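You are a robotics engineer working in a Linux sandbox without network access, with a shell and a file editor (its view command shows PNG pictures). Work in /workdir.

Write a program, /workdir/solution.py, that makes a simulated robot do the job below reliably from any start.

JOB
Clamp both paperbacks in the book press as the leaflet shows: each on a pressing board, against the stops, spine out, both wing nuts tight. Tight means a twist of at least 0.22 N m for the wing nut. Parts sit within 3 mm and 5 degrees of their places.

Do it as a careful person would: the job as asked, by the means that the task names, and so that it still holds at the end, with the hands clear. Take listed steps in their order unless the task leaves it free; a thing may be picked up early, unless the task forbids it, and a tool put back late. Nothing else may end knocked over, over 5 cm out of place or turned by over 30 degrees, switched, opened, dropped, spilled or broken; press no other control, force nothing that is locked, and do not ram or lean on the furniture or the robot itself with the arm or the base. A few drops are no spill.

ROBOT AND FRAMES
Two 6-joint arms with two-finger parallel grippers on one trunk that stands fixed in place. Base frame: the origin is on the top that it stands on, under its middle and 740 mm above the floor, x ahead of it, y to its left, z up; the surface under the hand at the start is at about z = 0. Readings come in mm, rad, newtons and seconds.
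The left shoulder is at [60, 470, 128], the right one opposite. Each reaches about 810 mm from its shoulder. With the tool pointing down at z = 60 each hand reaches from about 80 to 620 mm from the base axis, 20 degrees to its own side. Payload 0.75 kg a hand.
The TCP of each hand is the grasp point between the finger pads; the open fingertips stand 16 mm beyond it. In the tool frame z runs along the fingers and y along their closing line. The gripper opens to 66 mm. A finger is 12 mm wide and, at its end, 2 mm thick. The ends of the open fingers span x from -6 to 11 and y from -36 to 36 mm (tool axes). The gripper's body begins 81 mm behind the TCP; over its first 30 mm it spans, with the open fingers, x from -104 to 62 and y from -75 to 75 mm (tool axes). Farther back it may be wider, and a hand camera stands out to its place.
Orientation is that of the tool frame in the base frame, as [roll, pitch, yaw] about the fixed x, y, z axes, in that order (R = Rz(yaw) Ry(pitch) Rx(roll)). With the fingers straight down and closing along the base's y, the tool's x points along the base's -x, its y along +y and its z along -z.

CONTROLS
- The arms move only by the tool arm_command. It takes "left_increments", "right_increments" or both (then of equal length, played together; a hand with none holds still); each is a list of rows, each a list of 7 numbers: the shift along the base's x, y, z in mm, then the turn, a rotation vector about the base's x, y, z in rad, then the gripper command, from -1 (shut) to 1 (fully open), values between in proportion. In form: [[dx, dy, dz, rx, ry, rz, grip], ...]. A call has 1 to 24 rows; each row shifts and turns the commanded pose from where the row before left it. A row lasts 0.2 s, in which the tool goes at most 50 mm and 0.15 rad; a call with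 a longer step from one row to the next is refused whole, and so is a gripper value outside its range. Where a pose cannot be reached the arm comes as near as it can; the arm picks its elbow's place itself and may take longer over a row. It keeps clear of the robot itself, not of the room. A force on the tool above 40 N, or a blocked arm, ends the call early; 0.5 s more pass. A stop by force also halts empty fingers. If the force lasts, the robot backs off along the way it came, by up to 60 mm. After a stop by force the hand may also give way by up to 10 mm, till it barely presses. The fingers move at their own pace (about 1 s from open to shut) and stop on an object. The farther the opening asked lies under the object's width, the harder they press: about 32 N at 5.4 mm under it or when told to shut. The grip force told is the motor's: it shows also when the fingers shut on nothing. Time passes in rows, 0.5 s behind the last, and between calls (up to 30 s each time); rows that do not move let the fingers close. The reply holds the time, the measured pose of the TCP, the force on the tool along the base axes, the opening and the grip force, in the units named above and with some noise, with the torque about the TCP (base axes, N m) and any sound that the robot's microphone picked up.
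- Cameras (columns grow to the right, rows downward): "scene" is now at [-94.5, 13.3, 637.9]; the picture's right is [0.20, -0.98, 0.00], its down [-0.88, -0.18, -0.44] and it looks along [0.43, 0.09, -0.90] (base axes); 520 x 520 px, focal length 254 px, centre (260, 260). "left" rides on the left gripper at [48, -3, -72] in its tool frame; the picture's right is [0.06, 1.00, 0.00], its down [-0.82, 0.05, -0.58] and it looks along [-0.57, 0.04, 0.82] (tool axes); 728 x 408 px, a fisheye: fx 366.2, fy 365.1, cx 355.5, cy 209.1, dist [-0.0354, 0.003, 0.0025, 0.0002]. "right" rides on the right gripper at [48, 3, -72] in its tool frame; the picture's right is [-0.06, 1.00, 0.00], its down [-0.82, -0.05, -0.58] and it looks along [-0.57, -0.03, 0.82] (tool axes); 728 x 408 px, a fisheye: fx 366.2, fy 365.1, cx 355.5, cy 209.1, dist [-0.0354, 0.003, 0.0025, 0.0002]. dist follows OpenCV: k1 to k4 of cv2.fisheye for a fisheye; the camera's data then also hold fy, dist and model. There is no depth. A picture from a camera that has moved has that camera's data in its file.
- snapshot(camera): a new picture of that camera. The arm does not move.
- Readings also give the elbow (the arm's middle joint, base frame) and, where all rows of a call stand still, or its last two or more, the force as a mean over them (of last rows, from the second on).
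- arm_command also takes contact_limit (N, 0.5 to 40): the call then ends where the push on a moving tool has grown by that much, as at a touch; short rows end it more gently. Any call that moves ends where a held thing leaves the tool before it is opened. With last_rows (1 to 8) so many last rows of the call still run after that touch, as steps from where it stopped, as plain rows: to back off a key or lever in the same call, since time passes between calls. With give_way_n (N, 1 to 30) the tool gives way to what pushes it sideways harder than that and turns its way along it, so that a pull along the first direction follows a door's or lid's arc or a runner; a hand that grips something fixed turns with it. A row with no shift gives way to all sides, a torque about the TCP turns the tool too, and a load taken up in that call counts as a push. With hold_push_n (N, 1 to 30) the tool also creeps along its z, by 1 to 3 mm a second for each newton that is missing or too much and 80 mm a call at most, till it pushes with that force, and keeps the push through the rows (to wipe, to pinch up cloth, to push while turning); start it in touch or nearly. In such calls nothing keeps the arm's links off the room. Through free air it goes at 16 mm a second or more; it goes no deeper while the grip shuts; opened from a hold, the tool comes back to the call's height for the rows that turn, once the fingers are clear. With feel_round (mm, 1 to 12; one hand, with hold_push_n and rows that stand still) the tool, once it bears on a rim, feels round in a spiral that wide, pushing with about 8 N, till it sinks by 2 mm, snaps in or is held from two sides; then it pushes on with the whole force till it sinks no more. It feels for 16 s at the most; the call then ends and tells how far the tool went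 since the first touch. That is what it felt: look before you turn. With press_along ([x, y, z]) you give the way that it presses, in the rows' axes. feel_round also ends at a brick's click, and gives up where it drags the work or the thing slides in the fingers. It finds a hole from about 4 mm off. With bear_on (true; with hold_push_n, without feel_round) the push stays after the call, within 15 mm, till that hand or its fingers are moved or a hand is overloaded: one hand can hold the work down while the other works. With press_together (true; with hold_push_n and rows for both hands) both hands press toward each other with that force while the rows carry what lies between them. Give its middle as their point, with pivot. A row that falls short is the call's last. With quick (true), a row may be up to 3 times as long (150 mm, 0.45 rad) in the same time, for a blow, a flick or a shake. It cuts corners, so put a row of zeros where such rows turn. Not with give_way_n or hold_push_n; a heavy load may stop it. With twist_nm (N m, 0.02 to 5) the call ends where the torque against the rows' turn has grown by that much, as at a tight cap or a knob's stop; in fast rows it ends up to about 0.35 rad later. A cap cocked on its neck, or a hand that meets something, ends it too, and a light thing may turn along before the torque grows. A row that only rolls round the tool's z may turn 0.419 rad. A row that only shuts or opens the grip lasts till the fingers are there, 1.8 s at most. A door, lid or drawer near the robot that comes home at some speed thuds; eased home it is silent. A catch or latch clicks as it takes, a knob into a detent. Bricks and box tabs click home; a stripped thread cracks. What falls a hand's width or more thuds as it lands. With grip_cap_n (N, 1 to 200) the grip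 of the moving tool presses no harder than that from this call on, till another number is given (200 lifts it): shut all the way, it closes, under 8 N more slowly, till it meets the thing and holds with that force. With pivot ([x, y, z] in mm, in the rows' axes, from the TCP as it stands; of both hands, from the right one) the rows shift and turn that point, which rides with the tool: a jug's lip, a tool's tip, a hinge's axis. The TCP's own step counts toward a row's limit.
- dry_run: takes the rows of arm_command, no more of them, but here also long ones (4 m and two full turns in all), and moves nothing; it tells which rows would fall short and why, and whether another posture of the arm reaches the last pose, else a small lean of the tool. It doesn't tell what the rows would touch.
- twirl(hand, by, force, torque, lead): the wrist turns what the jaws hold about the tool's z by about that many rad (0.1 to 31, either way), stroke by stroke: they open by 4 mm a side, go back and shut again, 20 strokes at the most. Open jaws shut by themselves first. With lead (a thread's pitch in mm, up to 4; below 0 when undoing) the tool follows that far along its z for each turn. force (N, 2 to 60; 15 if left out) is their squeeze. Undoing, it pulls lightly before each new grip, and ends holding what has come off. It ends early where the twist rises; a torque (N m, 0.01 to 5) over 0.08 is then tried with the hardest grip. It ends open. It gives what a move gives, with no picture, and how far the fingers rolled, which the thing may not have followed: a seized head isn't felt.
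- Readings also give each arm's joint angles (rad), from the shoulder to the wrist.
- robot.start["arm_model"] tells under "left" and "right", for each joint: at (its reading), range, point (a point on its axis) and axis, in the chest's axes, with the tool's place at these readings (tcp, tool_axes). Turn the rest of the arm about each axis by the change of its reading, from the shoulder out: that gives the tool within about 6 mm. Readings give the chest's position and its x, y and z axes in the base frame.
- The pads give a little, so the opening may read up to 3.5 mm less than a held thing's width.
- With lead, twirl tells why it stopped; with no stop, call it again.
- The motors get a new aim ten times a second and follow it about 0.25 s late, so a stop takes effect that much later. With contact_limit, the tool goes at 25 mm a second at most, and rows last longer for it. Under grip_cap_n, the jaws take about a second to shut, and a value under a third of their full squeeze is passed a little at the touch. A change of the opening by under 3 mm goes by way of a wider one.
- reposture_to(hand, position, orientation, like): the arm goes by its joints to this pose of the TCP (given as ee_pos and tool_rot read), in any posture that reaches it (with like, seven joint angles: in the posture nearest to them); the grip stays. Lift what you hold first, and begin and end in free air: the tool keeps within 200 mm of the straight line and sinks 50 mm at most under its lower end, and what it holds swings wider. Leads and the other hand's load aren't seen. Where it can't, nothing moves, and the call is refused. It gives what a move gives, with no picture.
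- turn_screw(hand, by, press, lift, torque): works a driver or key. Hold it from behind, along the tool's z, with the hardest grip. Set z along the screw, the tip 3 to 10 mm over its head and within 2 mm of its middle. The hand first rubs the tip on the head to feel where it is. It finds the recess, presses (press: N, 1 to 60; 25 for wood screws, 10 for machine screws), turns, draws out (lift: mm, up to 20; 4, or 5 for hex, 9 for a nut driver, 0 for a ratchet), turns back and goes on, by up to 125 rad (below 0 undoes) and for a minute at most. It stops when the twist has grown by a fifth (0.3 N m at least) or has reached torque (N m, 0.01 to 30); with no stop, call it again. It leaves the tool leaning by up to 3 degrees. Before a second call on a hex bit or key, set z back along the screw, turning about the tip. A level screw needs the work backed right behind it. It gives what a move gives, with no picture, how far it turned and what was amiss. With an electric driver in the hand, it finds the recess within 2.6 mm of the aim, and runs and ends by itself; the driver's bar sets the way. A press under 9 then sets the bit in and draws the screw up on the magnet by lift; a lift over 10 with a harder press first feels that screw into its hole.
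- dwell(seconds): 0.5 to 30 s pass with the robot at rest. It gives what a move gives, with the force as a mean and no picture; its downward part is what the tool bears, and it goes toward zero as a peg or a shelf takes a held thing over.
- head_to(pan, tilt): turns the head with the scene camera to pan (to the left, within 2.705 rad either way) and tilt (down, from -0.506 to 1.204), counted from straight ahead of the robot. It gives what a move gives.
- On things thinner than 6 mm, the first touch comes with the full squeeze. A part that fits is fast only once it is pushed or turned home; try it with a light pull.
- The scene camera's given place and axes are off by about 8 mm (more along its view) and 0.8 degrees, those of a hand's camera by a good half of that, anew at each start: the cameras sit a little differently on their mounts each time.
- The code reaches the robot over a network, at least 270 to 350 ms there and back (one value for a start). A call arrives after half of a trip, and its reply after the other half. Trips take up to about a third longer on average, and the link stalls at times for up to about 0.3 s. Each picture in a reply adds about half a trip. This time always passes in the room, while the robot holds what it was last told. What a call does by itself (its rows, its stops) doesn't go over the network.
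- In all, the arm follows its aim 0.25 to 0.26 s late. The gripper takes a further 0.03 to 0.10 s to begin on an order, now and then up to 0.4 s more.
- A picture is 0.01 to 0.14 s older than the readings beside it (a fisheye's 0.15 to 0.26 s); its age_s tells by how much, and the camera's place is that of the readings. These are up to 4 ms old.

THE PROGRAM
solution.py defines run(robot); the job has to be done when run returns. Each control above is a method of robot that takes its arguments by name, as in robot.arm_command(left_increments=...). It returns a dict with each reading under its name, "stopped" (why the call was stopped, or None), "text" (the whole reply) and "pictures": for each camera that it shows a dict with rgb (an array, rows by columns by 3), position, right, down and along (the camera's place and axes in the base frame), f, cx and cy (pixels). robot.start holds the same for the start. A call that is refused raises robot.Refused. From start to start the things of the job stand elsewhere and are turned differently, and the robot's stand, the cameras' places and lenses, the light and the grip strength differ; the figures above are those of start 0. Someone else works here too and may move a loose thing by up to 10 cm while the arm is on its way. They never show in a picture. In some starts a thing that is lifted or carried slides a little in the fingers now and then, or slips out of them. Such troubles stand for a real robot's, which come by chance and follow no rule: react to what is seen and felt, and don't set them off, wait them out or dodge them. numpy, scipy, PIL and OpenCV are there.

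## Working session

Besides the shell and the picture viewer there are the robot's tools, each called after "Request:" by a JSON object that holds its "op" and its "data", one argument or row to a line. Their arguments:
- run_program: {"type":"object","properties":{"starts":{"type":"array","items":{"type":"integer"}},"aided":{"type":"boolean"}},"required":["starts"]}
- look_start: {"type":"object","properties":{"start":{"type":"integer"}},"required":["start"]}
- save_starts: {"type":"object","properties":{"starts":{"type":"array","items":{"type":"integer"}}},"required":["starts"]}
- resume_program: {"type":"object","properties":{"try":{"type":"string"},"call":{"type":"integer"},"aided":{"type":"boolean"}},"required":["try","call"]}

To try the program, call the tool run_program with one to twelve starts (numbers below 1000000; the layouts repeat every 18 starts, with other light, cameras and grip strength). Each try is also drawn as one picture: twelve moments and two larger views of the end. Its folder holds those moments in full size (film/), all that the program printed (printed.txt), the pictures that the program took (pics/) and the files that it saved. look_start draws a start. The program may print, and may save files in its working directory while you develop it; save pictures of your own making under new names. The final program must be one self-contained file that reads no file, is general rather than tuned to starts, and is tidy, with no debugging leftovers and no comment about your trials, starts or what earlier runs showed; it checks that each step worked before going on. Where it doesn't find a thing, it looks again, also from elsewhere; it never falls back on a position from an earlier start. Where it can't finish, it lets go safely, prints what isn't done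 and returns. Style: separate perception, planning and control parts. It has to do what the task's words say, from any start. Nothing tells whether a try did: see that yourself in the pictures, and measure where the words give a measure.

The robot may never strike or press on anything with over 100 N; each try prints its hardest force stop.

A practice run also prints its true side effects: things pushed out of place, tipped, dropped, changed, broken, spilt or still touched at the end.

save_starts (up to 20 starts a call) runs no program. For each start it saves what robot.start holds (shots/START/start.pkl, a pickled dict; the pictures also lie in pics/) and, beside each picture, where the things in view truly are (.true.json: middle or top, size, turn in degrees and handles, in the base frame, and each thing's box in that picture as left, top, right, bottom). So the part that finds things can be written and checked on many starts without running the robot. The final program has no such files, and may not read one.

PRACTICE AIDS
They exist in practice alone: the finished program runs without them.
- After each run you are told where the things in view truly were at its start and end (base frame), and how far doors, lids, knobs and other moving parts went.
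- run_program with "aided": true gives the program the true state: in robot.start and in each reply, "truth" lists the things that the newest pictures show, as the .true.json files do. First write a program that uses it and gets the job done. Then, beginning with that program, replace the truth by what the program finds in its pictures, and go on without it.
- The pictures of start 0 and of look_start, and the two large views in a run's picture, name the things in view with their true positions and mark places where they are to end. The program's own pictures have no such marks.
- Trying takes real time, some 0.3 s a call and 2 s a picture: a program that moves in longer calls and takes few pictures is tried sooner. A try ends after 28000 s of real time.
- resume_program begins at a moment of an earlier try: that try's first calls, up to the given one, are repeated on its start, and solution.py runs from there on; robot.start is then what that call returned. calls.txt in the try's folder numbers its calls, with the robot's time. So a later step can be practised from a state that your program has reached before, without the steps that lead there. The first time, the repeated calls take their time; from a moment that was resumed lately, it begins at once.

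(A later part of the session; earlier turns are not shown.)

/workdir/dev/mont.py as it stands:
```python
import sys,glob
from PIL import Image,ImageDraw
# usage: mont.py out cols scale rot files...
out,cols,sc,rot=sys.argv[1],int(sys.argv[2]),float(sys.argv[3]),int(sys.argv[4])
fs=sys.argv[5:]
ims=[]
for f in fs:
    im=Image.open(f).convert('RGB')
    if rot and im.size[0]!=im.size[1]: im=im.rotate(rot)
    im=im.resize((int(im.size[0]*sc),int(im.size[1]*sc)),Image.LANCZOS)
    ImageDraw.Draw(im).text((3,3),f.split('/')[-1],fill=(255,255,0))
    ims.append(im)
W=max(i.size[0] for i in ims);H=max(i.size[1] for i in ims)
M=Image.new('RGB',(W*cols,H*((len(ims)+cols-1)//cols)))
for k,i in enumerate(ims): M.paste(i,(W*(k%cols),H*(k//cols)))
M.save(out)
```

```bash
cd /workdir && cat src/i_plan.py src/b2_things.py
```

```text
# ============================================================================
# Planning: which hand takes a thing how, and where it hands the thing over
# ============================================================================

# A thing's poses that one grasp has to serve, the first being where it rests
Stop = collections.namedtuple("Stop", "poses cost")
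Leg = collections.namedtuple("Leg", "hand grasp stop final")

# Turning a nut with the fingertips: their gap, the roll before they meet the wings, and the wrist's range
STROKE_GAP, FREE_ROLL, ROLL_END = 24.0, 52 * DEG, 2.9


def stop_at(pose, cost=0.0, rise=40.0):
    return Stop(np.array([pose, shift(rise / 2 * Z) @ pose, shift(rise * Z) @ pose]), cost)


def nearer_hand(point):
    return HANDS[int(point[1] < 0)]


def lowest(shape, pose):
    return carry(pose, shape.hull)[:, 2].min()


class Planner:
    """Chooses hands, grasps and places by reach and by room."""

    LOW_THINGS, REGRASP = 36.0, 7.0
    BODY = np.array([(62, 22, -62), (-104, 30, -81), (40, 75, -81), (-40, 75, -81)])

    def __init__(self, world, router):
        self.world, self.router = world, router

    def strain(self, hand, tools):
        """How awkward these tool poses are; infinite where the arm can't take them."""
        joints, spare = self.world.joints_for(hand, tools.reshape(-1, 4, 4))
        up, height = tools[..., 2, :3].reshape(-1, 3), tools[..., 2, 3].ravel()
        body = height + (up[:, [0, 2]] @ self.BODY[:, [0, 2]].T - np.abs(up[:, 1:2]) * self.BODY[:, 1]).min(1)
        room = self.world.drives[hand].arm.room(joints)
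        cost = np.maximum(60 - spare, 0) / 10 + 5 * np.maximum(0.35 - room, 0) + np.arccos(np.clip(-up[:, 2], -1, 1))
        cost += np.maximum(np.abs(joints[:, 3]) - 1, 0) + np.maximum(70 - body, 0) / 20
        return np.where(self.router.allows(hand, joints, spare) & (body > self.LOW_THINGS), cost, np.inf).reshape(tools.shape[:-2])

    def roomy(self, hand, tools, gap, but=(), margin=3.0):
        """Whether the hand and its forearm keep off the things at all these tool poses."""
        obstacles = self.router.obstacles(but)
        return all(self.router.room(self.router.limbs(hand, joints, gap), obstacles, -margin - 3) > margin
                   for joints in self.world.joints_for(hand, tools)[0])

    def choose(self, options, but=(), gap=66.0, margin=3.0):
        """Of (cost, hand, tool poses) the cheapest that can be done, as (hand, tool poses)."""
        options = [(cost + self.strain(hand, np.array(tools)).max(), hand, tools) for cost, hand, tools in options]
        for cost, hand, tools in sorted(options, key=lambda option: option[0]):
            if np.isfinite(cost) and self.roomy(hand, tools, gap, but, margin):
                return hand, tools
        return None, None

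    def viewpoint(self, hand, point, distance, unlike=()):
        """A tool pose from which the hand's camera looks at a point, near the present one or unlike others."""
        options, now = [], self.world.tool(hand)
        for heading, lean in itertools.product(np.arange(0, 360, 30) * DEG, np.array([0, 20, 35]) * DEG):
            tool = turn(heading * Z) @ turn(lean * Y) @ pointing(0 * Z, Y, -Z)
            tool = shift(point - carry(tool @ MOUNTS[hand], distance * Z)) @ tool
            turns = [separation(tool, other)[1] for other in unlike]
            options.append((-3 * min(*turns, 1.6) if turns else 2 * separation(tool, now)[1], hand, [tool]))
        _, tools = self.choose(options, margin=25.0)
        return tools and tools[0]

    def turner(self, nut):
        """The hand that can roll right round with its fingertips at a nut, and its lean as a rotation vector."""
        leans = [0 * Z] + [lean * DEG * np.array([np.cos(heading), np.sin(heading), 0])
                           for lean in range(4, 33, 4) for heading in np.arange(0, 360, 15) * DEG]
        options = []
        for hand, lean in itertools.product(HANDS, leans):
            tool = between_wings(self.world.pose(nut), lean)
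            rolls = np.linspace(-ROLL_END, ROLL_END, 12) - self.world.joints_for(hand, tool)[0][5]
            options.append((60 * lean @ lean, hand, [tool @ turn(roll * Z) for roll in rolls]))
        hand, tools = self.choose(options, [nut], STROKE_GAP)
        return hand, hand and angle_between(tools[0][:3, 2], -Z) * unit(np.cross(tools[0][:3, 2], Z))

    def pusher(self, book, face, way, gap):
        """The hand that can push a book's face so far up to this pose, and its pose in the face's frame."""
        options = [(cost, hand, [face @ tool, face @ shift(-(way + 14) * Y) @ tool]) for hand in HANDS for cost, tool in pushes(book, gap)]
        hand, tools = self.choose(options, [book], gap)
        return hand, hand and inverse(face) @ tools[0]

    def free_places(self, thing, bare):
        """Stops on the bare table where a thing may be set down."""
        places = np.array(list(itertools.product(range(-20, 500, 30), range(-300, 301, 30), [0])))
        stops = []
        for rest, yaw in itertools.product(thing.rests, np.arange(0, 360, 30) * DEG):
            pose = turn(yaw * Z) @ rest
            footprint = carry(pose, thing.shape.hull) * (1, 1, 0)
            stops += [stop_at(shift(place) @ pose, self.REGRASP) for place in places[bare(places[:, None] + footprint).all(1)]]
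        return stops

    def next_leg(self, thing, targets, between=()):
        """The first leg of the cheapest way that takes a thing to one of the targets, by way of other places if need be."""
        pose, holder = self.world.pose(thing), self.world.holder(thing)
        ways = [(hand, grasp) for hand in HANDS for grasp in thing.grasps]
        if holder:
            tool = inverse(self.world.values[thing])
            alike = min(range(len(ways)), key=lambda i: np.dot((1, 60), separation(ways[i][1].pose, tool)))
            ways.append((holder, ways[alike][1]._replace(pose=tool)))
        stops = [stop_at(pose), *targets, *between]
        final = np.isin(np.arange(len(stops)), np.arange(len(targets)) + 1)
        poses, costs = np.array([stop.poses for stop in stops]), np.array([stop.cost for stop in stops])
        floors = np.array([min(lowest(thing.shape, stop.poses[0]), 12) for stop in stops])
        table = np.zeros((len(stops), len(ways)))
        for i, (hand, grasp) in enumerate(ways):
            tools = np.concatenate([poses @ grasp.pose, poses[:, :1] @ grasp.pose @ shift(-30 * Z)], axis=1)
            strain = self.strain(hand, tools).max(1)
            tips = tools[:, 0, 2, 3] + (tools[:, 0, 2, :3] @ FINGER_ENDS.T).min(1)
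            as_held = bool(holder) and i == len(ways) - 1
            allowed = ((tips > floors - 2.5) | as_held) & (final | (strain < 4.5) | (np.arange(len(stops)) == 0))
            table[:, i] = np.where(allowed, strain + grasp.cost / 2, np.inf)
        if holder:
            table[0] = [np.inf] * (len(ways) - 1) + [0]
        for _ in range(400):
            chain = self.cheapest(table, costs, final)
            if chain is None:
                break
            tight = [(stop, way) for stop, way in chain
                     if not (holder and stop == 0)
                     and not self.serves(thing, stops[stop], *ways[way], -0.5 if final[stop] or stop == 0 else 12.0)]
            if not tight:
                return Leg(*ways[chain[0][1]], stops[chain[1][0]], final[chain[1][0]])
            for stop, way in tight:
                table[stop, way] = np.inf
        return None

    def serves(self, thing, stop, hand, grasp, margin):
        """Whether there is room for a grasp at a stop."""
        return self.roomy(hand, stop.poses @ grasp.pose, grasp.opening, [thing], margin)

    @staticmethod
    def cheapest(table, costs, final):
        """The cheapest chain of (stop, way) pairs from stop 0 to a final stop."""
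        to_go = np.where(final, costs, np.inf)
        for _ in range(2):
            held = (table + to_go[:, None]).min(0)
            to_go = np.where(final, costs, costs + (table + held).min(1))
            to_go[0] = np.inf
        stop, chain = 0, []
        while not final[stop]:
            held = (table + to_go[:, None]).min(0)
            way = (table[stop] + held).argmin()
            if not np.isfinite(table[stop, way] + held[way]):
                return None
            chain += [(stop, way), ((table[:, way] + to_go).argmin(), way)]
            stop = chain[-1][0]
        return chain


def plate_stops(press, height):
    """A board or the platen at its height in the press, either way round, and over the studs."""
    return [Stop(np.array([press @ flat(0, 0, level, yaw) for level in (height + over, STUD_TOP, STUD_TOP + 12)]), cost)
            for yaw in (0, np.pi) for over, cost in ((6, 0.0), (12, 3 * Planner.REGRASP))]


def wiggle(size):
    """Shifts and turns that rub a plate's two holes round on the studs."""
    k = np.arange(1, 23)
    sizes = size * np.interp(k, (0, 4, 10, 19, 22), (0, 0, 1, 1, 0))
    return np.column_stack([0.8 * sizes * np.cos(1.05 * k), sizes * np.sin(1.05 * k), sizes * np.sin(0.65 * k) / 130])


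def star(size, heading):
    """Shifts and turns that rub a plate to and fro, each time in another direction."""
    k = np.arange(1, 23)
    sizes = size * np.interp(k, (0, 2, 19, 22), (0, 1, 1, 0))
    out, headings = sizes * np.sin(2 * np.pi * k / 7), heading + 0.15 * k
    return np.column_stack([out * np.cos(headings), out * np.sin(headings), sizes * np.sin(0.65 * k) / 325])


def guesses():
    """Shifts and turns at which to try a plate on the studs, the likeliest first."""
    steps = sorted(itertools.product((0, -1, 1), repeat=3), key=lambda step: np.abs(step).sum())
    return np.array([steps[0], *steps[:15]]) * (2.4, 2.4, DEG)


BOOK_SHORT, BOOK_RETREAT, END_GAP = 25.0, 34.0, 34.0


def book_tilted(book, height, tilt):
    """In the press's frame: a book that stands on its fore edge, short of the stops, with the spine raised."""
    return turn(-tilt * X, np.array([0, STOP_Y - BOOK_SHORT, height])) @ shift(-BOOK_SHORT * Y) @ book_seat(book, height)


def book_seat(book, height):
    return shift(0, STOP_Y - BOOK_WIDTH / 2, height + book.shape.bounds[1, 2])


def book_stops(press, book, height):
    """A tilted book on its board, and where the hand would have it with the spine let down and in drawing back."""
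    stops = []
    for tilt in np.array([30, 37, 44, 51, 58]) * DEG:
        tilted, spine = book_tilted(book, height, tilt), -BOOK_WIDTH / 2 * Y
        lowered = shift(carry(book_tilted(book, height, 0) - tilted, spine) - 6 * Y) @ tilted @ shift(17 * Z)
        stops.append(Stop(press @ np.array([tilted, lowered, lowered @ shift(-BOOK_RETREAT * Y)]), abs(tilt - 37 * DEG) * 6))
    return stops


def book_face(side):
    """In a book's frame, the middle of its spine (side 0) or of an end, with y pointing into the book."""
    return flat(side * BOOK_LENGTH / 2, 0, 0, side * np.pi / 2) if side else shift(0, -BOOK_WIDTH / 2, 0)


def pushes(book, gap):
    """Tool poses, in a face's frame, that meet a book with both fingertips so far apart; each with its cost."""
    options, thickness = [], np.ptp(book.shape.bounds[:, 2])
    for turned, lean, cant in itertools.product((0, 1), np.array([-30, -20, -10, 0, 10, 22, 35, 50, 60]) * DEG, (0, -7, 7)):
        tool = turn(cant / gap * Y) @ turn(lean * X) @ pointing(0 * Z, (2 * turned - 1) * X, -Z)
        bulge = (thickness / 2 + 2) * max(np.tan(FINGER_TAPERS[turned] - lean), 0)
        tool = shift((0, -bulge, -2 + abs(cant) / 4) - carry(tool, FINGER_ENDS[turned])) @ tool
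        options.append((2 * abs(lean - 22 * DEG) + bulge / 4 + abs(cant) / 3 + 2.5 * turned, tool))
    return options


def on_stud(side, level, yaw=0.0):
    return flat(side * STUD_X, 0, level, yaw)


def nut_stops(press, sides):
    """A nut on one of these studs at any turn: where its thread starts, and over the stud."""
    return [Stop(press @ np.array([on_stud(side, level, yaw) for level in (THREAD_START, STUD_TOP + 8, STUD_TOP + 24)]), 0.0)
            for side in sides for yaw in np.arange(0, 360, 15) * DEG]


def between_wings(nut, lean):
    """The tool pose with the fingertips on either side of a nut's hub, leaning by a rotation vector."""
    height = 11 + 9 * np.linalg.norm(lean)
    return shift(carry(nut, height * Z)) @ turn(lean) @ flat(0, 0, FINGERTIP, yaw_of(nut)) @ pointing(0 * Z, Y, -Z)


Grasp = collections.namedtuple("Grasp", "pose width opening cost")
STANDING = turn(-np.pi / 2 * X)


class Thing:
    """Something on the table, with the poses that it may rest in and the ways to grasp it."""

    def __init__(self, name, shape, rests=(), grasps=()):
        self.name, self.shape, self.rests, self.grasps = name, shape, rests, grasps

    def shun(self, failed):
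        """Makes a grasp that failed, and those like it, dearer."""
        self.grasps = [grasp._replace(cost=grasp.cost + 6 * (np.dot((1, 60), separation(grasp.pose, failed.pose)) < 22))
                       for grasp in self.grasps]


def grasps_at(point, closing, along, leans, depth, width, spare, cost=0.0, sides=(1, -1)):
    """Grasps that meet a point at a depth behind the fingertips and lean about the closing line."""
    return [Grasp(pointing(point, side * closing, along) @ turn(lean * DEG * Y) @ shift(-2.3 * (depth < 10.5), 0, depth - FINGERTIP),
                  width, min(width + spare, 66), cost + abs(lean) / 20)
            for side in sides for lean in leans]


def make_board():
    grasps = [grasp for end, (depth, cost) in itertools.product((-1, 1), ((10, 0.0), (5.9, 4.0)))
              for grasp in grasps_at((end * 91, 0, 4.5), -end * Y, -Z, [0], depth, 40, 16, cost, sides=[1])]
    return Thing("pressing board", eared_shape("board", BOARD_THICK), [shift(0, 0, 0)], grasps)


def make_platen():
    return Thing("platen", platen_shape(), [shift(0, 0, 0)], grasps_at((0, 0, 36), Y, -Z, range(-30, 31, 10), 16, 20, 30))


def make_book(colour):
    grasps = grasps_at((0, -BOOK_WIDTH / 2, 0), Z, Y, range(-45, 46, 15), 23, BOOK_THICK[colour], 26)
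    return Thing(f"{colour} paperback", book_shape(colour), [shift(0, 0, BOOK_WIDTH / 2) @ STANDING], grasps)


def make_nut():
    """It is held by the tips of its wings or by its hub; in a tight spot with less opening, or by one wing."""
    grasps = grasps_at((0, 0, 18), X, -Z, [0], 11, NUT_SPAN, 17)
    grasps += grasps_at((0, 0, 18), X, -Z, (-30, -15, 15, 30), 9, NUT_SPAN, 17, 1.0)
    grasps += grasps_at((0, 0, 18), X, -Z, (-117, -90, -80, 80, 90, 117), 2.5, NUT_SPAN, 14, 3.0)
    grasps += grasps_at((0, 0, 8), Y, -Z, (-30, -15, 0, 15, 30), 4, 16, 18, 2.0)
    grasps += grasps_at((0, 0, 18), X, -Z, (-155, -140, 140, 155), 2.5, NUT_SPAN, 14, 3.0)
    grasps += [grasp._replace(opening=grasp.width + 7, cost=grasp.cost + 5) for grasp in grasps]
    for side in (-1, 1):
        grasps += grasps_at((side * 16, 0, 18), Y, -Z, (-25, 0, 25), 5, 4, 11, 16.0)
    return Thing("wing nut", nut_shape(), [shift(0, 0, 0), shift(0, 0, 12.5) @ turn(117 * DEG * X)], grasps)
```

```bash
cd /workdir && wc -l runs/028_start71/log.txt runs/028_start62/log.txt && grep -nE "STEP|PLAN|PRINT|STOPPED|SOUND|SEATED|PUSH|CLEAR" runs/028_start71/log.txt | cut -c1-220 | head -70
```

```text
   277 runs/028_start71/log.txt
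   845 runs/028_start62/log.txt
  1122 total
1:[  0] STEP 0 calibrate t 0.0 cpu 1
15:[ 28] STEP 1 fit_plate t 97.5 cpu 32
17:[ 28] PLAN pressing board places 0 0.1s ('left', 'grasp', [0], 'final', array([359. ,  14.8,  55.9,  -0. ,   0.1, -10.2]))
107:[ 90] STEP 2 seat_book t 265.2 cpu 65
109:[ 90] PLAN green paperback places 0 0.1s ('right', 'grasp', [3], 'final', array([358.9,  11.5, 106. , -51. ,   4.7,  -9.4]))
137:[128] PUSH 0 2.0 [  4.3 -18.1   0.7]
146:[138] PUSHED 0 True [ 3.7 -1.4 -0.2]
147:[138] PUSH 1.0 0.0 [ 3.7 -1.4 -0.2]
156:[152] PUSHED 1.0 True [-1.1 -0.9  0.1]
157:[152] SEATED [-1.1 -0.9  0.1]
158:[152] STEP 3 fit_plate t 406.0 cpu 83
160:[152] PLAN pressing board places 0 0.0s ('left', 'grasp', [0], 'final', array([357.9,  16.4,  84.6,   0.1,   0.3, -10.1]))
203:[183] STOPPED arm_command stopped in row 7 (left hand): the held thing left the tool; the commanded pose is now the measured one
204:[183] PRINT Trouble: the left hand was stopped in row 7 (left hand): the held thing left the tool; the commanded pose is now the measured one.
205:[183] CLEAR left at [237.3  31.5 119. ]  F [-2.9  6.  -2. ] T [-0.42 -0.12 -0.03] gap 0.0 14.1
206:[187] CLEAR right at [ 264.3 -496.5  307.7]  F [ 0.1 -0.5 -0.5] T [-0.02  0.02  0.  ] gap 66.1 0.1
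217:[194] PLAN pressing board places 0 0.1s None
224:[196] PLAN pressing board places 466 0.1s None
225:[196] PRINT Trouble: no hand can bring the pressing board to its place.
226:[196] CLEAR left at [265.  495.6 298.6]  F [ 4.1  0.6 -0.3] T [ 0.04 -0.07  0.04] gap 14.2 0.1
227:[197] CLEAR right at [ 264.3 -496.5  307.7]  F [-0.2 -0.7  0.3] T [0.   0.   0.03] gap 66.1 0.1
238:[202] PLAN pressing board places 0 0.1s None
245:[204] PLAN pressing board places 466 0.1s None
246:[204] PRINT Trouble: no hand can bring the pressing board to its place.
247:[204] CLEAR left at [264.4 495.7 299.2]  F [3.  0.7 2.7] T [0.02 0.1  0.04] gap 14.2 0.1
248:[205] CLEAR right at [ 263.9 -496.5  308.1]  F [-0.7  0.8  0.5] T [-0.01  0.04  0.05] gap 66.1 0.0
259:[210] PLAN pressing board places 0 0.1s None
266:[212] PLAN pressing board places 466 0.2s None
267:[212] PRINT Trouble: no hand can bring the pressing board to its place.
268:[212] CLEAR left at [263.6 495.6 299.7]  F [-0.1  0.4  0.3] T [0.03 0.05 0.02] gap 14.2 0.0
269:[213] CLEAR right at [ 263.9 -496.5  308.1]  F [-0.3  0.7 -0.6] T [0.01 0.01 0.  ] gap 66.1 0.0
275:[216] STEP 4 park t 599.1 cpu 182
277:[216] PRINT Not done: put in the second board, put in the pink paperback, put on the platen, screw on the first wing nut, screw on the second wing nut, tighten the wing nuts.
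```

View /workdir/runs/028_start71/film.png

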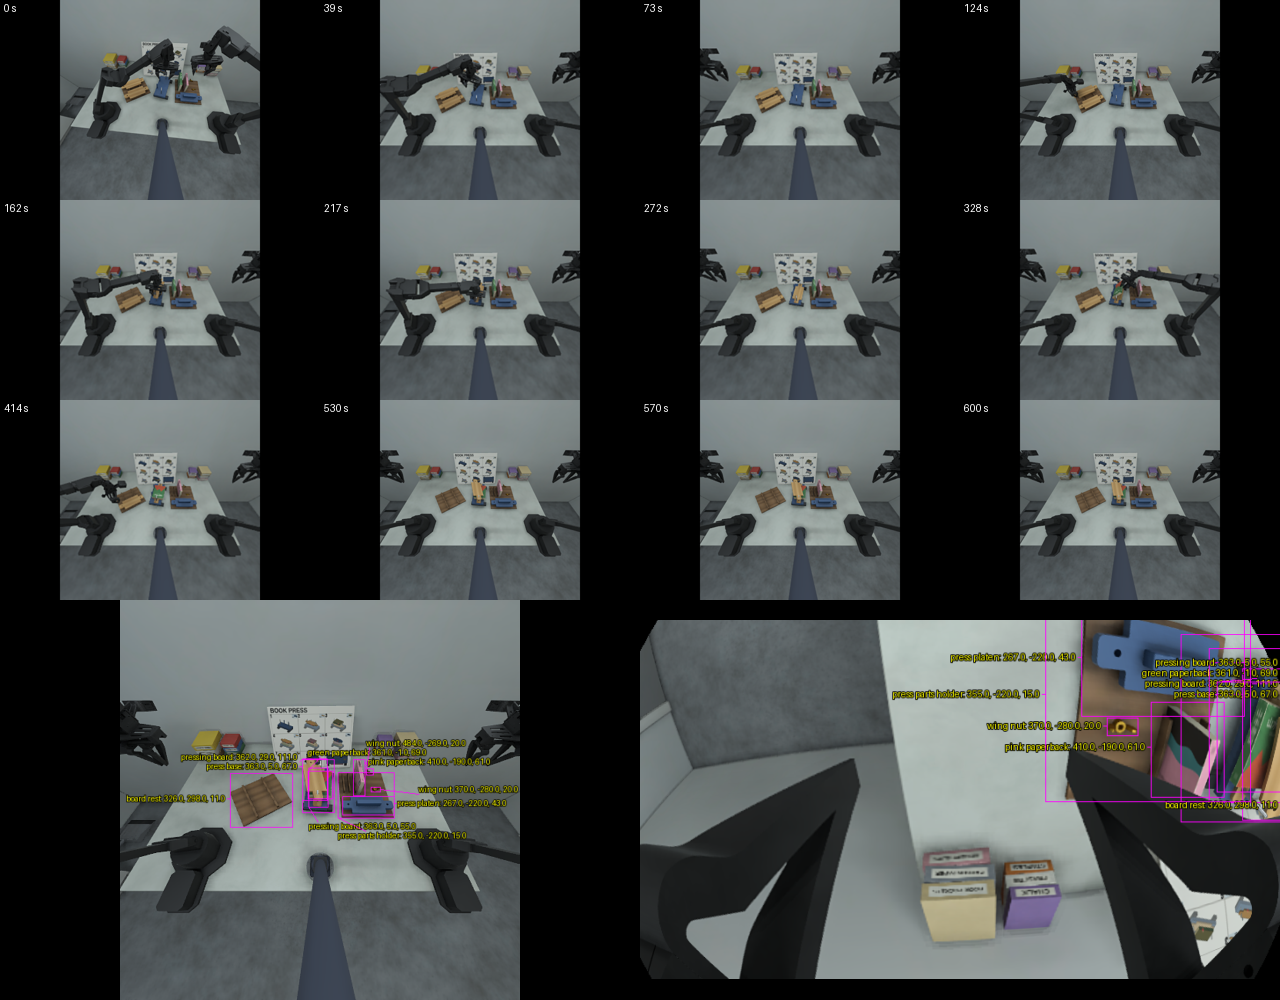

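```bash
cd /workdir && sed -n 158,226p runs/028_start71/log.txt | cut -c1-240; ls runs/028_start71 | grep ov_01[6-9] | tr '\n' ' '
```

```text
[152] STEP 3 fit_plate t 406.0 cpu 83
[152] SAVED step3 call 152
[152] PLAN pressing board places 0 0.0s ('left', 'grasp', [0], 'final', array([357.9,  16.4,  84.6,   0.1,   0.3, -10.1]))
[156]  see left pressing board OK (201 0.96 0.69) chi 6 d [ 1.  -4.1  8.2 -2.4 -0.  -0.6] at [273.3 267.3  26.8] yaw -57.4 up [ 0.2 -0.6 57.3] 
[158]  see left pressing board OK (176 0.96 0.67) chi 2 d [ 0.7 -0.3 -0.5 -0.4 -0.1 -0.1] at [273.2 267.1  26.5] yaw -57.5 up [ 0.4 -0.3 57.3] 
[160]  see left pressing board OK (132 0.99 0.61) chi 3 d [ 0.7 -0.6  0.3 -0.1 -0.1 -0.2] at [273.1 266.9  26.7] yaw -57.5 up [ 0.4 -0.2 57.3] 
[164]  see left pressing board OK (52 0.85 0.43) chi 0 d [ 0.2 -0.5  0.2 -0.3 -0.1 -0.2] at [271.4 266.4  64.9] yaw -57.7 up [ 1.  -0.5 57.3] held [ 0.8 -1.   1.2 -0.2  0.1 -0.6]
[164] hold left at [223.8 342.   71. ]  F [  1.8  -0.6 -12. ] T [-0.19 -0.29  0.  ] gap 39.4 25.9
[165]  see scene press OK (436 0.93 0.47) chi 0 d [ 0.2  0.   0.1 -0.   0.1 -0.1] at [357.7  16.6  66.1] yaw -10.1 up [ 0.3 -0.1 57.3] 
[167]  see left pressing board OK (52 0.73 0.71) (52 0.75 0.73) chi 0 d [ 0.  -0.1  0.2 -0.4 -0.2 -0.1] at [372.2  89.5 158.6] yaw -10.3 up [ 0.3  0.  57.3] held [ 0.8 -1.1  1.3 -0.4 -0.  -0.6]
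[167]  see left press OK (170 0.88 0.51) chi 1 d [-0.2  0.3 -0.4 -0.1 -0.  -0.1] at [357.8  16.6  66.1] yaw -10.1 up [ 0.3 -0.  57.3] 
[167]  see left pressing board OK (71 0.90 0.29) chi 6 d [-0.5  0.5  0.1 -0.5 -0.1 -0.2] at [358.3  15.8  54.3] yaw -10.2 up [ 0.2 -0.1 57.3] 
[167]  see left green paperback OK (42 0.86 0.26) chi 5 d [ 0.5  0.3  0.1  0.5  0.5 -0.2] at [355.8  10.6  69.1] yaw -10.1 up [ 0.6 -0.8 57.3] 
[167] hold left at [284.4 104.7 164.3]  F [-8.  13.7 -6.7] T [-0.36 -0.03 -0.01] gap 39.4 25.6
[167]    in press pressing board [  1.3  73.5 155.1   0.1   0.1  -0.2] holes [155.1 155. ]
[170]  see left pressing board OK (52 0.37 0.11) (132 0.91 0.72) chi 3888 d [ -2.1   5.6 -23.3   0.4  14.2   3.4] at [360.8  30.3 129.1] yaw -4.1 up [14.  -2.3 55.5] held [ -2.4   4.4 -21.8   0.1  14.2   2.8]
[170]  see left press OK (113 0.89 0.62) chi 2 d [ 0.1 -0.5  1.2  0.  -0.1 -0.1] at [357.9  16.5  66. ] yaw -10.1 up [ 0.3 -0.  57.3] 
[170]  see left pressing board OK (55 0.82 0.46) chi 3 d [-0.4  0.3  0.3 -0.  -0.1 -0.1] at [358.3  15.8  54.3] yaw -10.2 up [ 0.2 -0.1 57.3] 
[170]  see left green paperback OK (20 0.85 0.15) chi 1 d [ 0.2 -0.   0.1 -0.1 -0.  -0. ] at [355.8  10.6  69.1] yaw -10.1 up [ 0.7 -0.7 57.3] 
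[170] hold left at [273.8  36.4 156.1]  F [-7.  16.4 -1.1] T [0.7  0.14 0.6 ] gap 39.7 26.1
[170]    in press pressing board [ -0.7  14.2 124.    0.5  14.2   5.9] holes [145.9 102. ]
[176]  see left pressing board OK (138 0.53 0.13) (131 0.97 0.71) chi 363 d [  1.   12.8 -11.1   1.6   7.2   7.7] at [358.4  28.4 121.2] yaw -3.0 up [ 7.7 -3.1 56.7] held [ -5.2  17.2 -32.6   2.5  21.4  10.2]
[176]  see left press OK (102 0.80 0.94) chi 5 d [ 0.9 -0.8 -0.6 -0.1  0.4 -0.3] at [357.9  16.4  66. ] yaw -10.1 up [ 0.3 -0.  57.3] 
[176]  see left pressing board OK (75 0.85 0.37) chi 18 d [-1.5  0.5  0.4 -0.2 -0.   0. ] at [358.1  15.8  54.4] yaw -10.3 up [ 0.2 -0.  57.3] 
[176]  see left green paperback FAIL (42 0.88 0.04) chi 3 d [-0.1 -0.1  0.2 -0.6  0.1  0.1] at [355.8  10.6  69.1] yaw -10.1 up [ 0.6 -0.8 57.3] 
[176] hold left at [265.2  33.2 139.6]  F [-1.   7.5 -5.5] T [-0.27 -0.19  0.59] gap 41.9 25.9
[176]    in press pressing board [ -2.4  12.4 117.6   2.2   7.6   7.1] holes [129.3 105.9]
[178]  see left pressing board OK (125 0.46 0.11) (126 0.93 0.66) chi 262 d [ 1.9 11.2 -4.3  1.   2.8  6.6] at [358.   28.5 119. ] yaw -3.0 up [ 4.2 -1.6 57.1] held [ -7.2  28.7 -36.3   4.5  24.1  16.6]
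[178]  see left press OK (141 0.82 0.91) chi 2 d [-0.8 -0.5  0.2 -0.1  0.1 -0. ] at [357.8  16.6  66. ] yaw -10.1 up [ 0.3 -0.1 57.3] 
[178]  see left pressing board OK (73 0.85 0.26) chi 1 d [-0.2  0.1  0.1 -0.1  0.2 -0.1] at [358.   15.9  54.4] yaw -10.3 up [ 0.2 -0.  57.3] 
[178]  see left green paperback FAIL (40 0.82 0.06) chi 3 d [ 0.2  0.1  0.1 -0.6 -0.   0.1] at [355.7  10.7  69.1] yaw -10.2 up [ 0.7 -0.8 57.3] 
[178] hold left at [261.6  33.9 130.8]  F [ 6.1 -8.5 -0.7] T [0.45 0.35 1.27] gap 45.1 25.7
[178]    in press pressing board [ -1.8  12.3 114.8   1.2   4.    7.1] holes [120.9 108.7]
[180]  see left pressing board OK (131 0.37 0.16) (126 0.95 0.62) chi 234 d [ 0.9  9.9  4.   3.  -1.8  5.8] at [357.7  28.5 116.3] yaw -3.0 up [-0.9 -1.4 57.3] held [ -7.3  38.6 -31.7   8.9  22.6  21.6]
[180]  see left press OK (155 0.74 0.82) chi 1 d [ 0.5 -0.6  0.3  0.1 -0.1 -0. ] at [357.7  16.6  66. ] yaw -10.1 up [ 0.3 -0.1 57.3] 
[180]  see left pressing board OK (80 0.86 0.18) chi 5 d [-0.8  0.1  0.1 -0.3  0.3 -0. ] at [357.8  15.9  54.4] yaw -10.3 up [ 0.3  0.1 57.3] 
[180]  see left green paperback OK (35 0.69 0.16) chi 2 d [ 0.  -0.  -0.  -0.5 -0.   0.2] at [355.5  10.7  69. ] yaw -10.1 up [ 0.7 -0.3 57.3] 
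[180] hold left at [258.5  34.4 118.8]  F [ 2.  -6.2  8. ] T [0.85 0.06 1.75] gap 47.4 25.8
[180]    in press pressing board [ -2.5  12.3 111.9   1.5  -1.    7.2] holes [110.2 113.6]
[182]  see left pressing board OK (135 0.39 0.11) (114 0.98 0.53) chi 362 d [ 2.5 13.1  1.8  0.9 -1.3  8.3] at [357.8  27.4 117.3] yaw -2.5 up [-1.3 -0.1 57.3] held [ -8.7  51.7 -28.1  11.7  20.9  29.4]
[182]  see left press OK (166 0.70 0.88) chi 1 d [ 0.2 -0.1  0.3 -0.1 -0.1  0.2] at [357.6  16.6  66. ] yaw -10.1 up [ 0.3 -0.1 57.3] 
[182]  see left pressing board OK (81 0.88 0.14) chi 5 d [-0.7  0.   0.   0.1  0.2 -0.2] at [357.7  16.   54.4] yaw -10.3 up [ 0.3  0.  57.3] 
[182]  see left green paperback FAIL (34 0.82 0.12) chi 2 d [ 0.4  0.1  0.1 -0.2 -0.5 -0. ] at [355.4  10.7  69. ] yaw -10.1 up [ 0.7 -0.4 57.3] 
[182] hold left at [255.7  33.8 119.7]  F [-0.1 -3.5  8.4] T [ 0.98 -0.08  1.06] gap 49.8 26.1
[182]    in press pressing board [ -1.7  10.7 113.    0.3  -1.6   7.6] holes [110.5 115.5]
[183] STOPPED arm_command stopped in row 7 (left hand): the held thing left the tool; the commanded pose is now the measured one
[183] PRINT Trouble: the left hand was stopped in row 7 (left hand): the held thing left the tool; the commanded pose is now the measured one.
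[183] CLEAR left at [237.3  31.5 119. ]  F [-2.9  6.  -2. ] T [-0.42 -0.12 -0.03] gap 0.0 14.1
[187] CLEAR right at [ 264.3 -496.5  307.7]  F [ 0.1 -0.5 -0.5] T [-0.02  0.02  0.  ] gap 66.1 0.1
[192]  see scene press FAIL (436 0.59 0.06) (421 0.78 0.35) chi 0 d [-0.3 -0.4  0.4  0.1 -0.2 -0.1] at [357.6  16.6  66. ] yaw -10.1 up [ 0.3 -0.1 57.3] 
[192]  see scene pink paperback OK (132 0.96 0.63) chi 0 d [ 2.9 -2.8 -1.1  0.   0.3 -0.3] at [ 404.4 -190.3   54.4] yaw 179.6 up [ -0.5 -57.3  -1.9] 
[192]  see scene platen OK (319 0.97 0.93) chi 0 d [ 0.5  1.1  2.   0.  -0.4  0.3] at [ 262.1 -221.4   41.3] yaw 89.1 up [-1.3  1.  57.3] 
[192]  see scene wing nut OK (142 0.95 0.51) chi 0 d [ 1.1  1.7 -2.6  0.   0.9  0.5] at [ 364.  -281.8   16.8] yaw -87.3 up [-0.4 -1.8 57.3] 
[192] SCAN [('press', [358, 17, 66], -10), ('pink ', [404, -190, 54], 180), ('plate', [262, -221, 41], 89), ('wing ', [364, -282, 17], -87), ('parts', [349, -220, 15], -90), ('leafl', [634, 44, 133], -85)]
[194]  see scene press OK (437 0.60 0.06) (420 0.80 0.35) chi 366 d [  4.4 -11.2  -0.    0.   -0.6   5.6] at [360.    4.8  66. ] yaw -4.5 up [-0.3 -0.  57.3] 
[194]  see scene pink paperback OK (132 0.97 0.63) chi 0 d [ 1.4 -1.4 -0.6 -0.   0.1 -0.1] at [ 403.5 -190.    55.4] yaw 179.6 up [ -0.5 -57.3  -1.9] 
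[194]  see scene platen OK (319 0.95 0.93) chi 0 d [ 0.2  0.4  0.8 -0.  -0.2  0.1] at [ 261.8 -221.3   41.8] yaw 89.2 up [-1.3  0.9 57.3] 
[194]  see scene wing nut OK (140 0.95 0.56) chi 0 d [ 0.9  1.4 -2.   0.   0.7  0.5] at [ 365.  -282.3   15.4] yaw -87.0 up [-0.4 -2.2 57.3] 
[194] SCAN [('press', [360, 5, 66], -4), ('pink ', [404, -190, 55], 180), ('plate', [262, -221, 42], 89), ('wing ', [365, -282, 15], -87), ('parts', [349, -220, 15], -90), ('leafl', [634, 44, 133], -85)]
[194] PLAN pressing board places 0 0.1s None
[196]  see scene press OK (369 0.83 0.45) chi 0 d [ 0.3 -0.  -0.6  0.   0.   0. ] at [360.2   4.8  65.6] yaw -4.5 up [-0.3 -0.  57.3] 
[196]  see scene pressing board OK (190 0.93 0.84) chi 0 d [ 0.  -0.  -0.3  0.8 -0.3  0. ] at [385.8  29.9  81.5] yaw 11.0 up [-3.7 -4.8 57. ] 
[196]  see scene pink paperback OK (132 0.97 0.64) chi 0 d [ 0.8 -0.8 -0.3  0.   0.  -0.1] at [ 403.  -189.8   56. ] yaw 179.6 up [ -0.6 -57.3  -1.9] 
[196]  see scene platen OK (319 0.96 0.93) chi 0 d [ 0.1  0.2  0.4  0.  -0.1  0. ] at [ 261.6 -221.2   42.1] yaw 89.2 up [-1.3  0.8 57.3] 
[196]  see scene wing nut OK (132 0.94 0.53) chi 0 d [ 1.   1.5 -2.1  0.3  0.5  0.2] at [ 366.  -282.9   14.1] yaw -86.9 up [-0.5 -2.5 57.2] 
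[196] SCAN [('press', [360, 5, 66], -4), ('pink ', [403, -190, 56], 180), ('plate', [262, -221, 42], 89), ('wing ', [366, -283, 14], -87), ('parts', [349, -220, 15], -90), ('leafl', [634, 44, 133], -85), ('press', [386, 30, 82], 11)]
[196] PLAN pressing board places 466 0.1s None
[196] PRINT Trouble: no hand can bring the pressing board to its place.
[196] CLEAR left at [265.  495.6 298.6]  F [ 4.1  0.6 -0.3] T [ 0.04 -0.07  0.04] gap 14.2 0.1
ov_0160_left.jpg ov_0164_left.jpg ov_0165_scene.jpg ov_0167_left.jpg ov_0170_left.jpg ov_0176_left.jpg ov_0178_left.jpg ov_0180_left.jpg ov_0182_left.jpg ov_0192_scene.jpg ov_0194_scene.jpg ov_0196_scene.jpg 
```

```bash
cd /workdir && sed -n 15,106p runs/028_start71/log.txt | cut -c1-200 | grep -v " see " | head -70
```

```text
[ 28] STEP 1 fit_plate t 97.5 cpu 32
[ 28] SAVED step1 call 28
[ 28] PLAN pressing board places 0 0.1s ('left', 'grasp', [0], 'final', array([359. ,  14.8,  55.9,  -0. ,   0.1, -10.2]))
[ 40] hold left at [326.2 405.2  68.3]  F [  1.    0.9 -10.8] T [-0.13 -0.37  0.  ] gap 39.6 26.4
[ 43] hold left at [285.7 104.6 167.8]  F [-7.9 14.5 -7.3] T [-0.39 -0.08 -0.01] gap 39.6 25.8
[ 43]    in press pressing board [ -0.1  75.8 157.9   0.1   0.2   0.3] holes [158.2 157.5]
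[ 46] hold left at [272.5  31.8 157.4]  F [-7.1 16.1 -3.8] T [ 0.45  0.22 -0.03] gap 39.6 26.1
[ 46]    in press pressing board [ -0.4   1.4 147.7  -0.1  -0.   -0. ] holes [147.6 147.7]
[ 52] hold left at [273.2  30.9 141.8]  F [-6.7 11.3 -6.5] T [-0.37 -0.2  -0.02] gap 39.6 26.2
[ 52]    in press pressing board [  0.4   0.9 131.7   0.2   0.2   0.1] holes [132.1 131.3]
[ 54] hold left at [273.   31.4 137.3]  F [-6.9 11.6 -6.1] T [-0.32 -0.2  -0.05] gap 39.6 25.7
[ 54]    in press pressing board [  0.2   1.2 126.7   0.1   0.5  -0. ] holes [127.5 125.9]
[ 56] hold left at [273.5  30.2 116.8]  F [ 2.  -4.3  4.7] T [ 0.45  0.23 -0.03] gap 39.6 25.8
[ 56]    in press pressing board [  1.1   0.5 107.5  -0.4  -0.6   0.3] holes [106.6 108.5]
[ 58] hold left at [272.6  31.1 114.9]  F [ 2.1 -4.8  2.8] T [-0.05  0.18  0.06] gap 39.6 26.0
[ 58]    in press pressing board [  0.2   1.1 105.   -0.1  -0.2   0.1] holes [104.7 105.3]
[ 60] hold left at [272.4  31.  115.7]  F [  6.3 -13.8   1.8] T [ 0.41  0.24 -0.06] gap 39.6 26.2
[ 60]    in press pressing board [ -0.1   1.2 105.5  -0.3   0.1   0.2] holes [105.6 105.3]
[ 62] hold left at [271.7  31.4 114.6]  F [-3.6  6.6 -9.2] T [-0.44 -0.18 -0.03] gap 39.6 25.9
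[ 62]    in press pressing board [ -0.6   1.3 103.6  -0.1   0.4   0.1] holes [104.2 103. ]
[ 64] hold left at [272.   31.1 112.7]  F [ 2.2 -5.5 -2.1] T [-0.23 -0.04 -0.02] gap 39.6 26.2
[ 64]    in press pressing board [ -0.4   0.7 100.4   0.1   1.3  -0. ] holes [102.4  98.4]
[ 66] hold left at [272.2  31.1 111.4]  F [  5.4 -12.4   0.3] T [ 0.27  0.21 -0.02] gap 39.6 25.3
[ 66]    in press pressing board [-0.   1.  98.8 -0.2  1.5  0.1] holes [101.1  96.4]
[ 68] hold left at [271.   31.6 111.5]  F [ 4.1 -7.8  0.1] T [0.3  0.15 0.  ] gap 39.6 24.6
[ 68]    in press pressing board [-1.2  1.  97.1 -0.5  2.5 -0. ] holes [101.   93.2]
[ 70] hold left at [270.2  31.5 109.6]  F [ 2.1 -6.3 -2.3] T [0.01 0.04 0.07] gap 39.6 25.6
[ 70]    in press pressing board [-1.4  0.5 95.1  1.2  2.1 -0.3] holes [98.5 91.8]
[ 72] hold left at [270.2  30.2  82.7]  F [ 3.  -4.9  3.8] T [0.4  0.36 0.03] gap 39.6 25.4
[ 72]    in press pressing board [-0.5 -0.2 72.2 -0.1 -0.4  0.1] holes [71.5 72.9]
[ 74] hold left at [270.2  29.7  75.3]  F [-0.3  1.2  4.6] T [0.48 0.26 0.05] gap 39.6 26.4
[ 74]    in press pressing board [-0.3 -1.3 65.3 -0.7 -0.8 -0.1] holes [64.1 66.5]
[ 76] hold left at [270.4  30.   75.5]  F [-3.5  6.8  1.3] T [ 0.24  0.14 -0.01] gap 39.6 25.8
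[ 76]    in press pressing board [-0.1 -0.8 65.4 -0.6 -0.7 -0. ] holes [64.2 66.6]
[ 78] hold left at [269.4  31.3  77.7]  F [  4.4 -10.7  -1.9] T [-0.07  0.05 -0.02] gap 39.6 25.3
[ 78]    in press pressing board [-1.5  0.4 64.9 -0.2  0.8 -0. ] holes [66.2 63.6]
[ 80] hold left at [270.4  30.6  75.7]  F [  7.  -16.3  -0.4] T [0.48 0.17 0.06] gap 39.6 25.5
[ 80]    in press pressing board [-0.3  0.2 63.2 -0.2  0.6  0.1] holes [64.1 62.4]
[ 82] hold left at [270.   30.7  74.3]  F [  6.2 -15.3   0. ] T [0.34 0.38 0.  ] gap 39.6 25.5
[ 82]    in press pressing board [-0.5  0.1 60.4  0.   1.4 -0. ] holes [62.6 58.3]
[ 84] hold left at [269.4  31.5  73.3]  F [ 3.  -9.8 -1.3] T [0.37 0.16 0.  ] gap 39.6 25.9
[ 84]    in press pressing board [-1.1  0.5 59.4 -0.2  1.4 -0.2] holes [61.5 57.2]
[ 86] hold left at [268.6  30.7  69.8]  F [  4.7 -13.4  -2.2] T [0.35 0.12 0.04] gap 39.6 26.0
[ 86]    in press pressing board [-1.6 -0.  57.1  0.   0.7  0. ] holes [58.1 56. ]
[ 90] INSPECT pressing board True [ 0.1 -0.4 51.2 -0.1  0.1 -0.1]
```

```bash
cd /workdir && python dev/mont.py /tmp/m.jpg 2 1 0 runs/028_start71/ov_0167_left.jpg runs/028_start71/ov_0170_left.jpg runs/028_start71/ov_0176_left.jpg runs/028_start71/ov_0182_left.jpg && cat src/g_route.py
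```

```text
# ============================================================================
# Planning: room to move
# ============================================================================

def box_distance(points, boxes):
    """The least distance of the points from the boxes; below 0 if one is inside."""
    out = np.abs(points[:, None] - boxes.mean(1)) - np.ptp(boxes, axis=1) / 2
    return (np.linalg.norm(np.maximum(out, 0), axis=2) + np.minimum(out.max(2), 0)).min()


def clearance(shape, pose, other, other_pose, enough=40.0):
    """The distance between two solids, up to what is enough."""
    least, relative = enough, inverse(other_pose) @ pose
    for one, two, seen in ((shape, other, relative), (other, shape, inverse(relative))):
        points = carry(seen, one.hull)
        points = points[((points > two.bounds[0] - enough) & (points < two.bounds[1] + enough)).all(1)]
        if len(points):
            least = min(least, box_distance(points, two.boxes))
    return least


class Router:
    """Finds free ways for an arm among the things, the robot's body and the other arm."""

    SPARE_REACH, SPARE_ANGLE = 24.0, 0.1

    def __init__(self, world):
        self.world, self.body = world, body_shape([drive.arm.shoulder for drive in world.drives.values()])
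        self.forearm = limb_shape(world.drives["left"].arm.fore)

    def limbs(self, hand, joints, gap, load=None):
        """The solids of an arm at these readings; load is a shape with its pose in the tool frame."""
        frames = self.world.drives[hand].arm.frames(joints + self.world.values[hand, "offsets"])
        tool = frames[-1] @ self.world.values[hand, "slack"]
        solids = [(hand_shape(round(gap)), tool), (self.forearm, frames[2])]
        return solids + ([(load[0], tool @ load[1])] if load else [])

    def load(self, hand):
        thing = self.world.held(hand)
        return (thing.shape, self.world.values[thing]) if thing else None

    def obstacles(self, but=(), beside=None):
        """The solids in the room; with a hand named, also the arm that works beside it."""
        world = self.world
        solids = [(thing.shape, world.pose(thing)) for thing in world.things if thing not in but and not world.holder(thing)]
        for hand, drive in world.drives.items():
            if beside not in (hand, None):
                solids += self.limbs(hand, drive.joints, drive.gap, self.load(hand))
        return solids + [(self.body, np.eye(4))]

    @staticmethod
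    def room(solids, obstacles, floor=0.0):
        heights = [carry(pose, shape.hull)[:, 2].min() - floor for shape, pose in solids]
        return min(heights + [clearance(*solid, *obstacle) for solid in solids for obstacle in obstacles])

    def allows(self, hand, joints, spare):
        within = self.world.drives[hand].arm.room(joints) > self.SPARE_ANGLE
        return (spare > self.SPARE_REACH) & within & (joints[..., 4] > 0.25) & (np.abs(joints[..., 3]) < 2.2)

    def line(self, hand, start, goal):
        """Joint readings along the straight way between two tool poses."""
        distance, angle = separation(start, goal)
        count = int(max(distance / 6, angle / 0.04)) + 2
        return self.world.joints_for(hand, [blend(start, goal, share) for share in np.linspace(0, 1, count)])[0]

    def drawn_in(self, hand, pose):
        """A tool pose moved towards the shoulder as far as the arm's reach asks."""
        inward = unit((self.world.drives[hand].arm.shoulder - carry(pose, -200 * Z)) * (1, 1, 0))
        poses = np.array([shift(drawn * inward) @ pose for drawn in range(0, 300, 4)])
        return poses[np.argmax(self.world.joints_for(hand, poses)[1] > self.SPARE_REACH)]

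    def way_out(self, hand, pose, height, aside):
        """The way from a tool pose up to a height and then aside towards the arm's shoulder, as legs."""
        top = self.drawn_in(hand, shift(max(height - pose[2, 3], 0) * Z) @ pose)
        outward = np.sign(self.world.drives[hand].arm.shoulder[1]) * Y
        return [self.line(hand, pose, top), self.line(hand, top, self.drawn_in(hand, shift(aside * outward) @ top))]

    def plain_corners(self, hand, start, end):
        """Joint readings to pass between two others: none, or the arm folded."""
        middle = (start + end) / 2
        return [[], [np.array([middle[0], -0.45, 1.75, 0, 1.75, middle[5]])]]

    def far_corners(self, hand, start, end):
        """Joint readings over the table to pass between two others, with the wrist rolled before or after."""
        side = np.sign(self.world.drives[hand].arm.shoulder[1])
        places = itertools.product((280, 420), side * np.array([-100, 120]), (240, 340))
        corners = [self.world.joints_for(hand, self.drawn_in(hand, pointing(place, Y, -Z)))[0] for place in places]
        return [[np.append(corner[:5], roll)] for corner in corners for roll in (start[5], end[5])]

    def ways(self, hand, goal, corners):
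        """Ways to a tool pose as legs of joint readings: direct, over ever greater heights, and round by the shoulder."""
        arm, ways = self.world.drives[hand].arm, []
        for aside, height in itertools.product((0, 130), (0, 200, 260, 320, 380)):
            out, back = (self.way_out(hand, pose, height, aside) for pose in (self.world.tool(hand), goal))
            for between in corners(hand, out[-1][-1], back[-1][-1]):
                marks = [out[-1][-1], *between, back[-1][-1]]
                across = [np.linspace(a, b, int(np.abs(a - b).max() / 0.03) + 2) for a, b in zip(marks, marks[1:])]
                legs = out + across + [leg[::-1] for leg in back[::-1]]
                ways.append([leg for leg in legs if np.ptp(leg, axis=0).max() > 1e-4] or legs[-1:])
        return [legs for legs in ways if all(map(arm.can_follow, legs))]

    def route(self, hand, goal):
        """The first way to a tool pose that keeps the widest margin; None if all are too tight."""
        drive, obstacles, load = self.world.drives[hand], self.obstacles(beside=hand), self.load(hand)

        @functools.cache
        def room_and_place(joints):
            joints = np.array(joints)
            return self.room(self.limbs(hand, joints, drive.gap, load), obstacles, 25.0), drive.arm.tool(joints)[:3, 3]

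        ends = [room_and_place(tuple(joints)) for joints in (drive.joints, self.world.joints_for(hand, goal)[0])]

        def free(joints, margin):
            room, place = room_and_place(tuple(joints))
            return room >= min([margin] + [near - 3 + margin / 160 * np.linalg.norm(place - end) for near, end in ends])

        for corners, margins in ((self.plain_corners, (25, 15)), (self.far_corners, (15,)), (self.plain_corners, (8,)), (self.far_corners, (8,))):
            for margin, legs in itertools.product(margins, self.ways(hand, goal, corners)):
                if all(free(joints, margin) for leg in legs for joints in leg[::3]):
                    return legs
        return None
```

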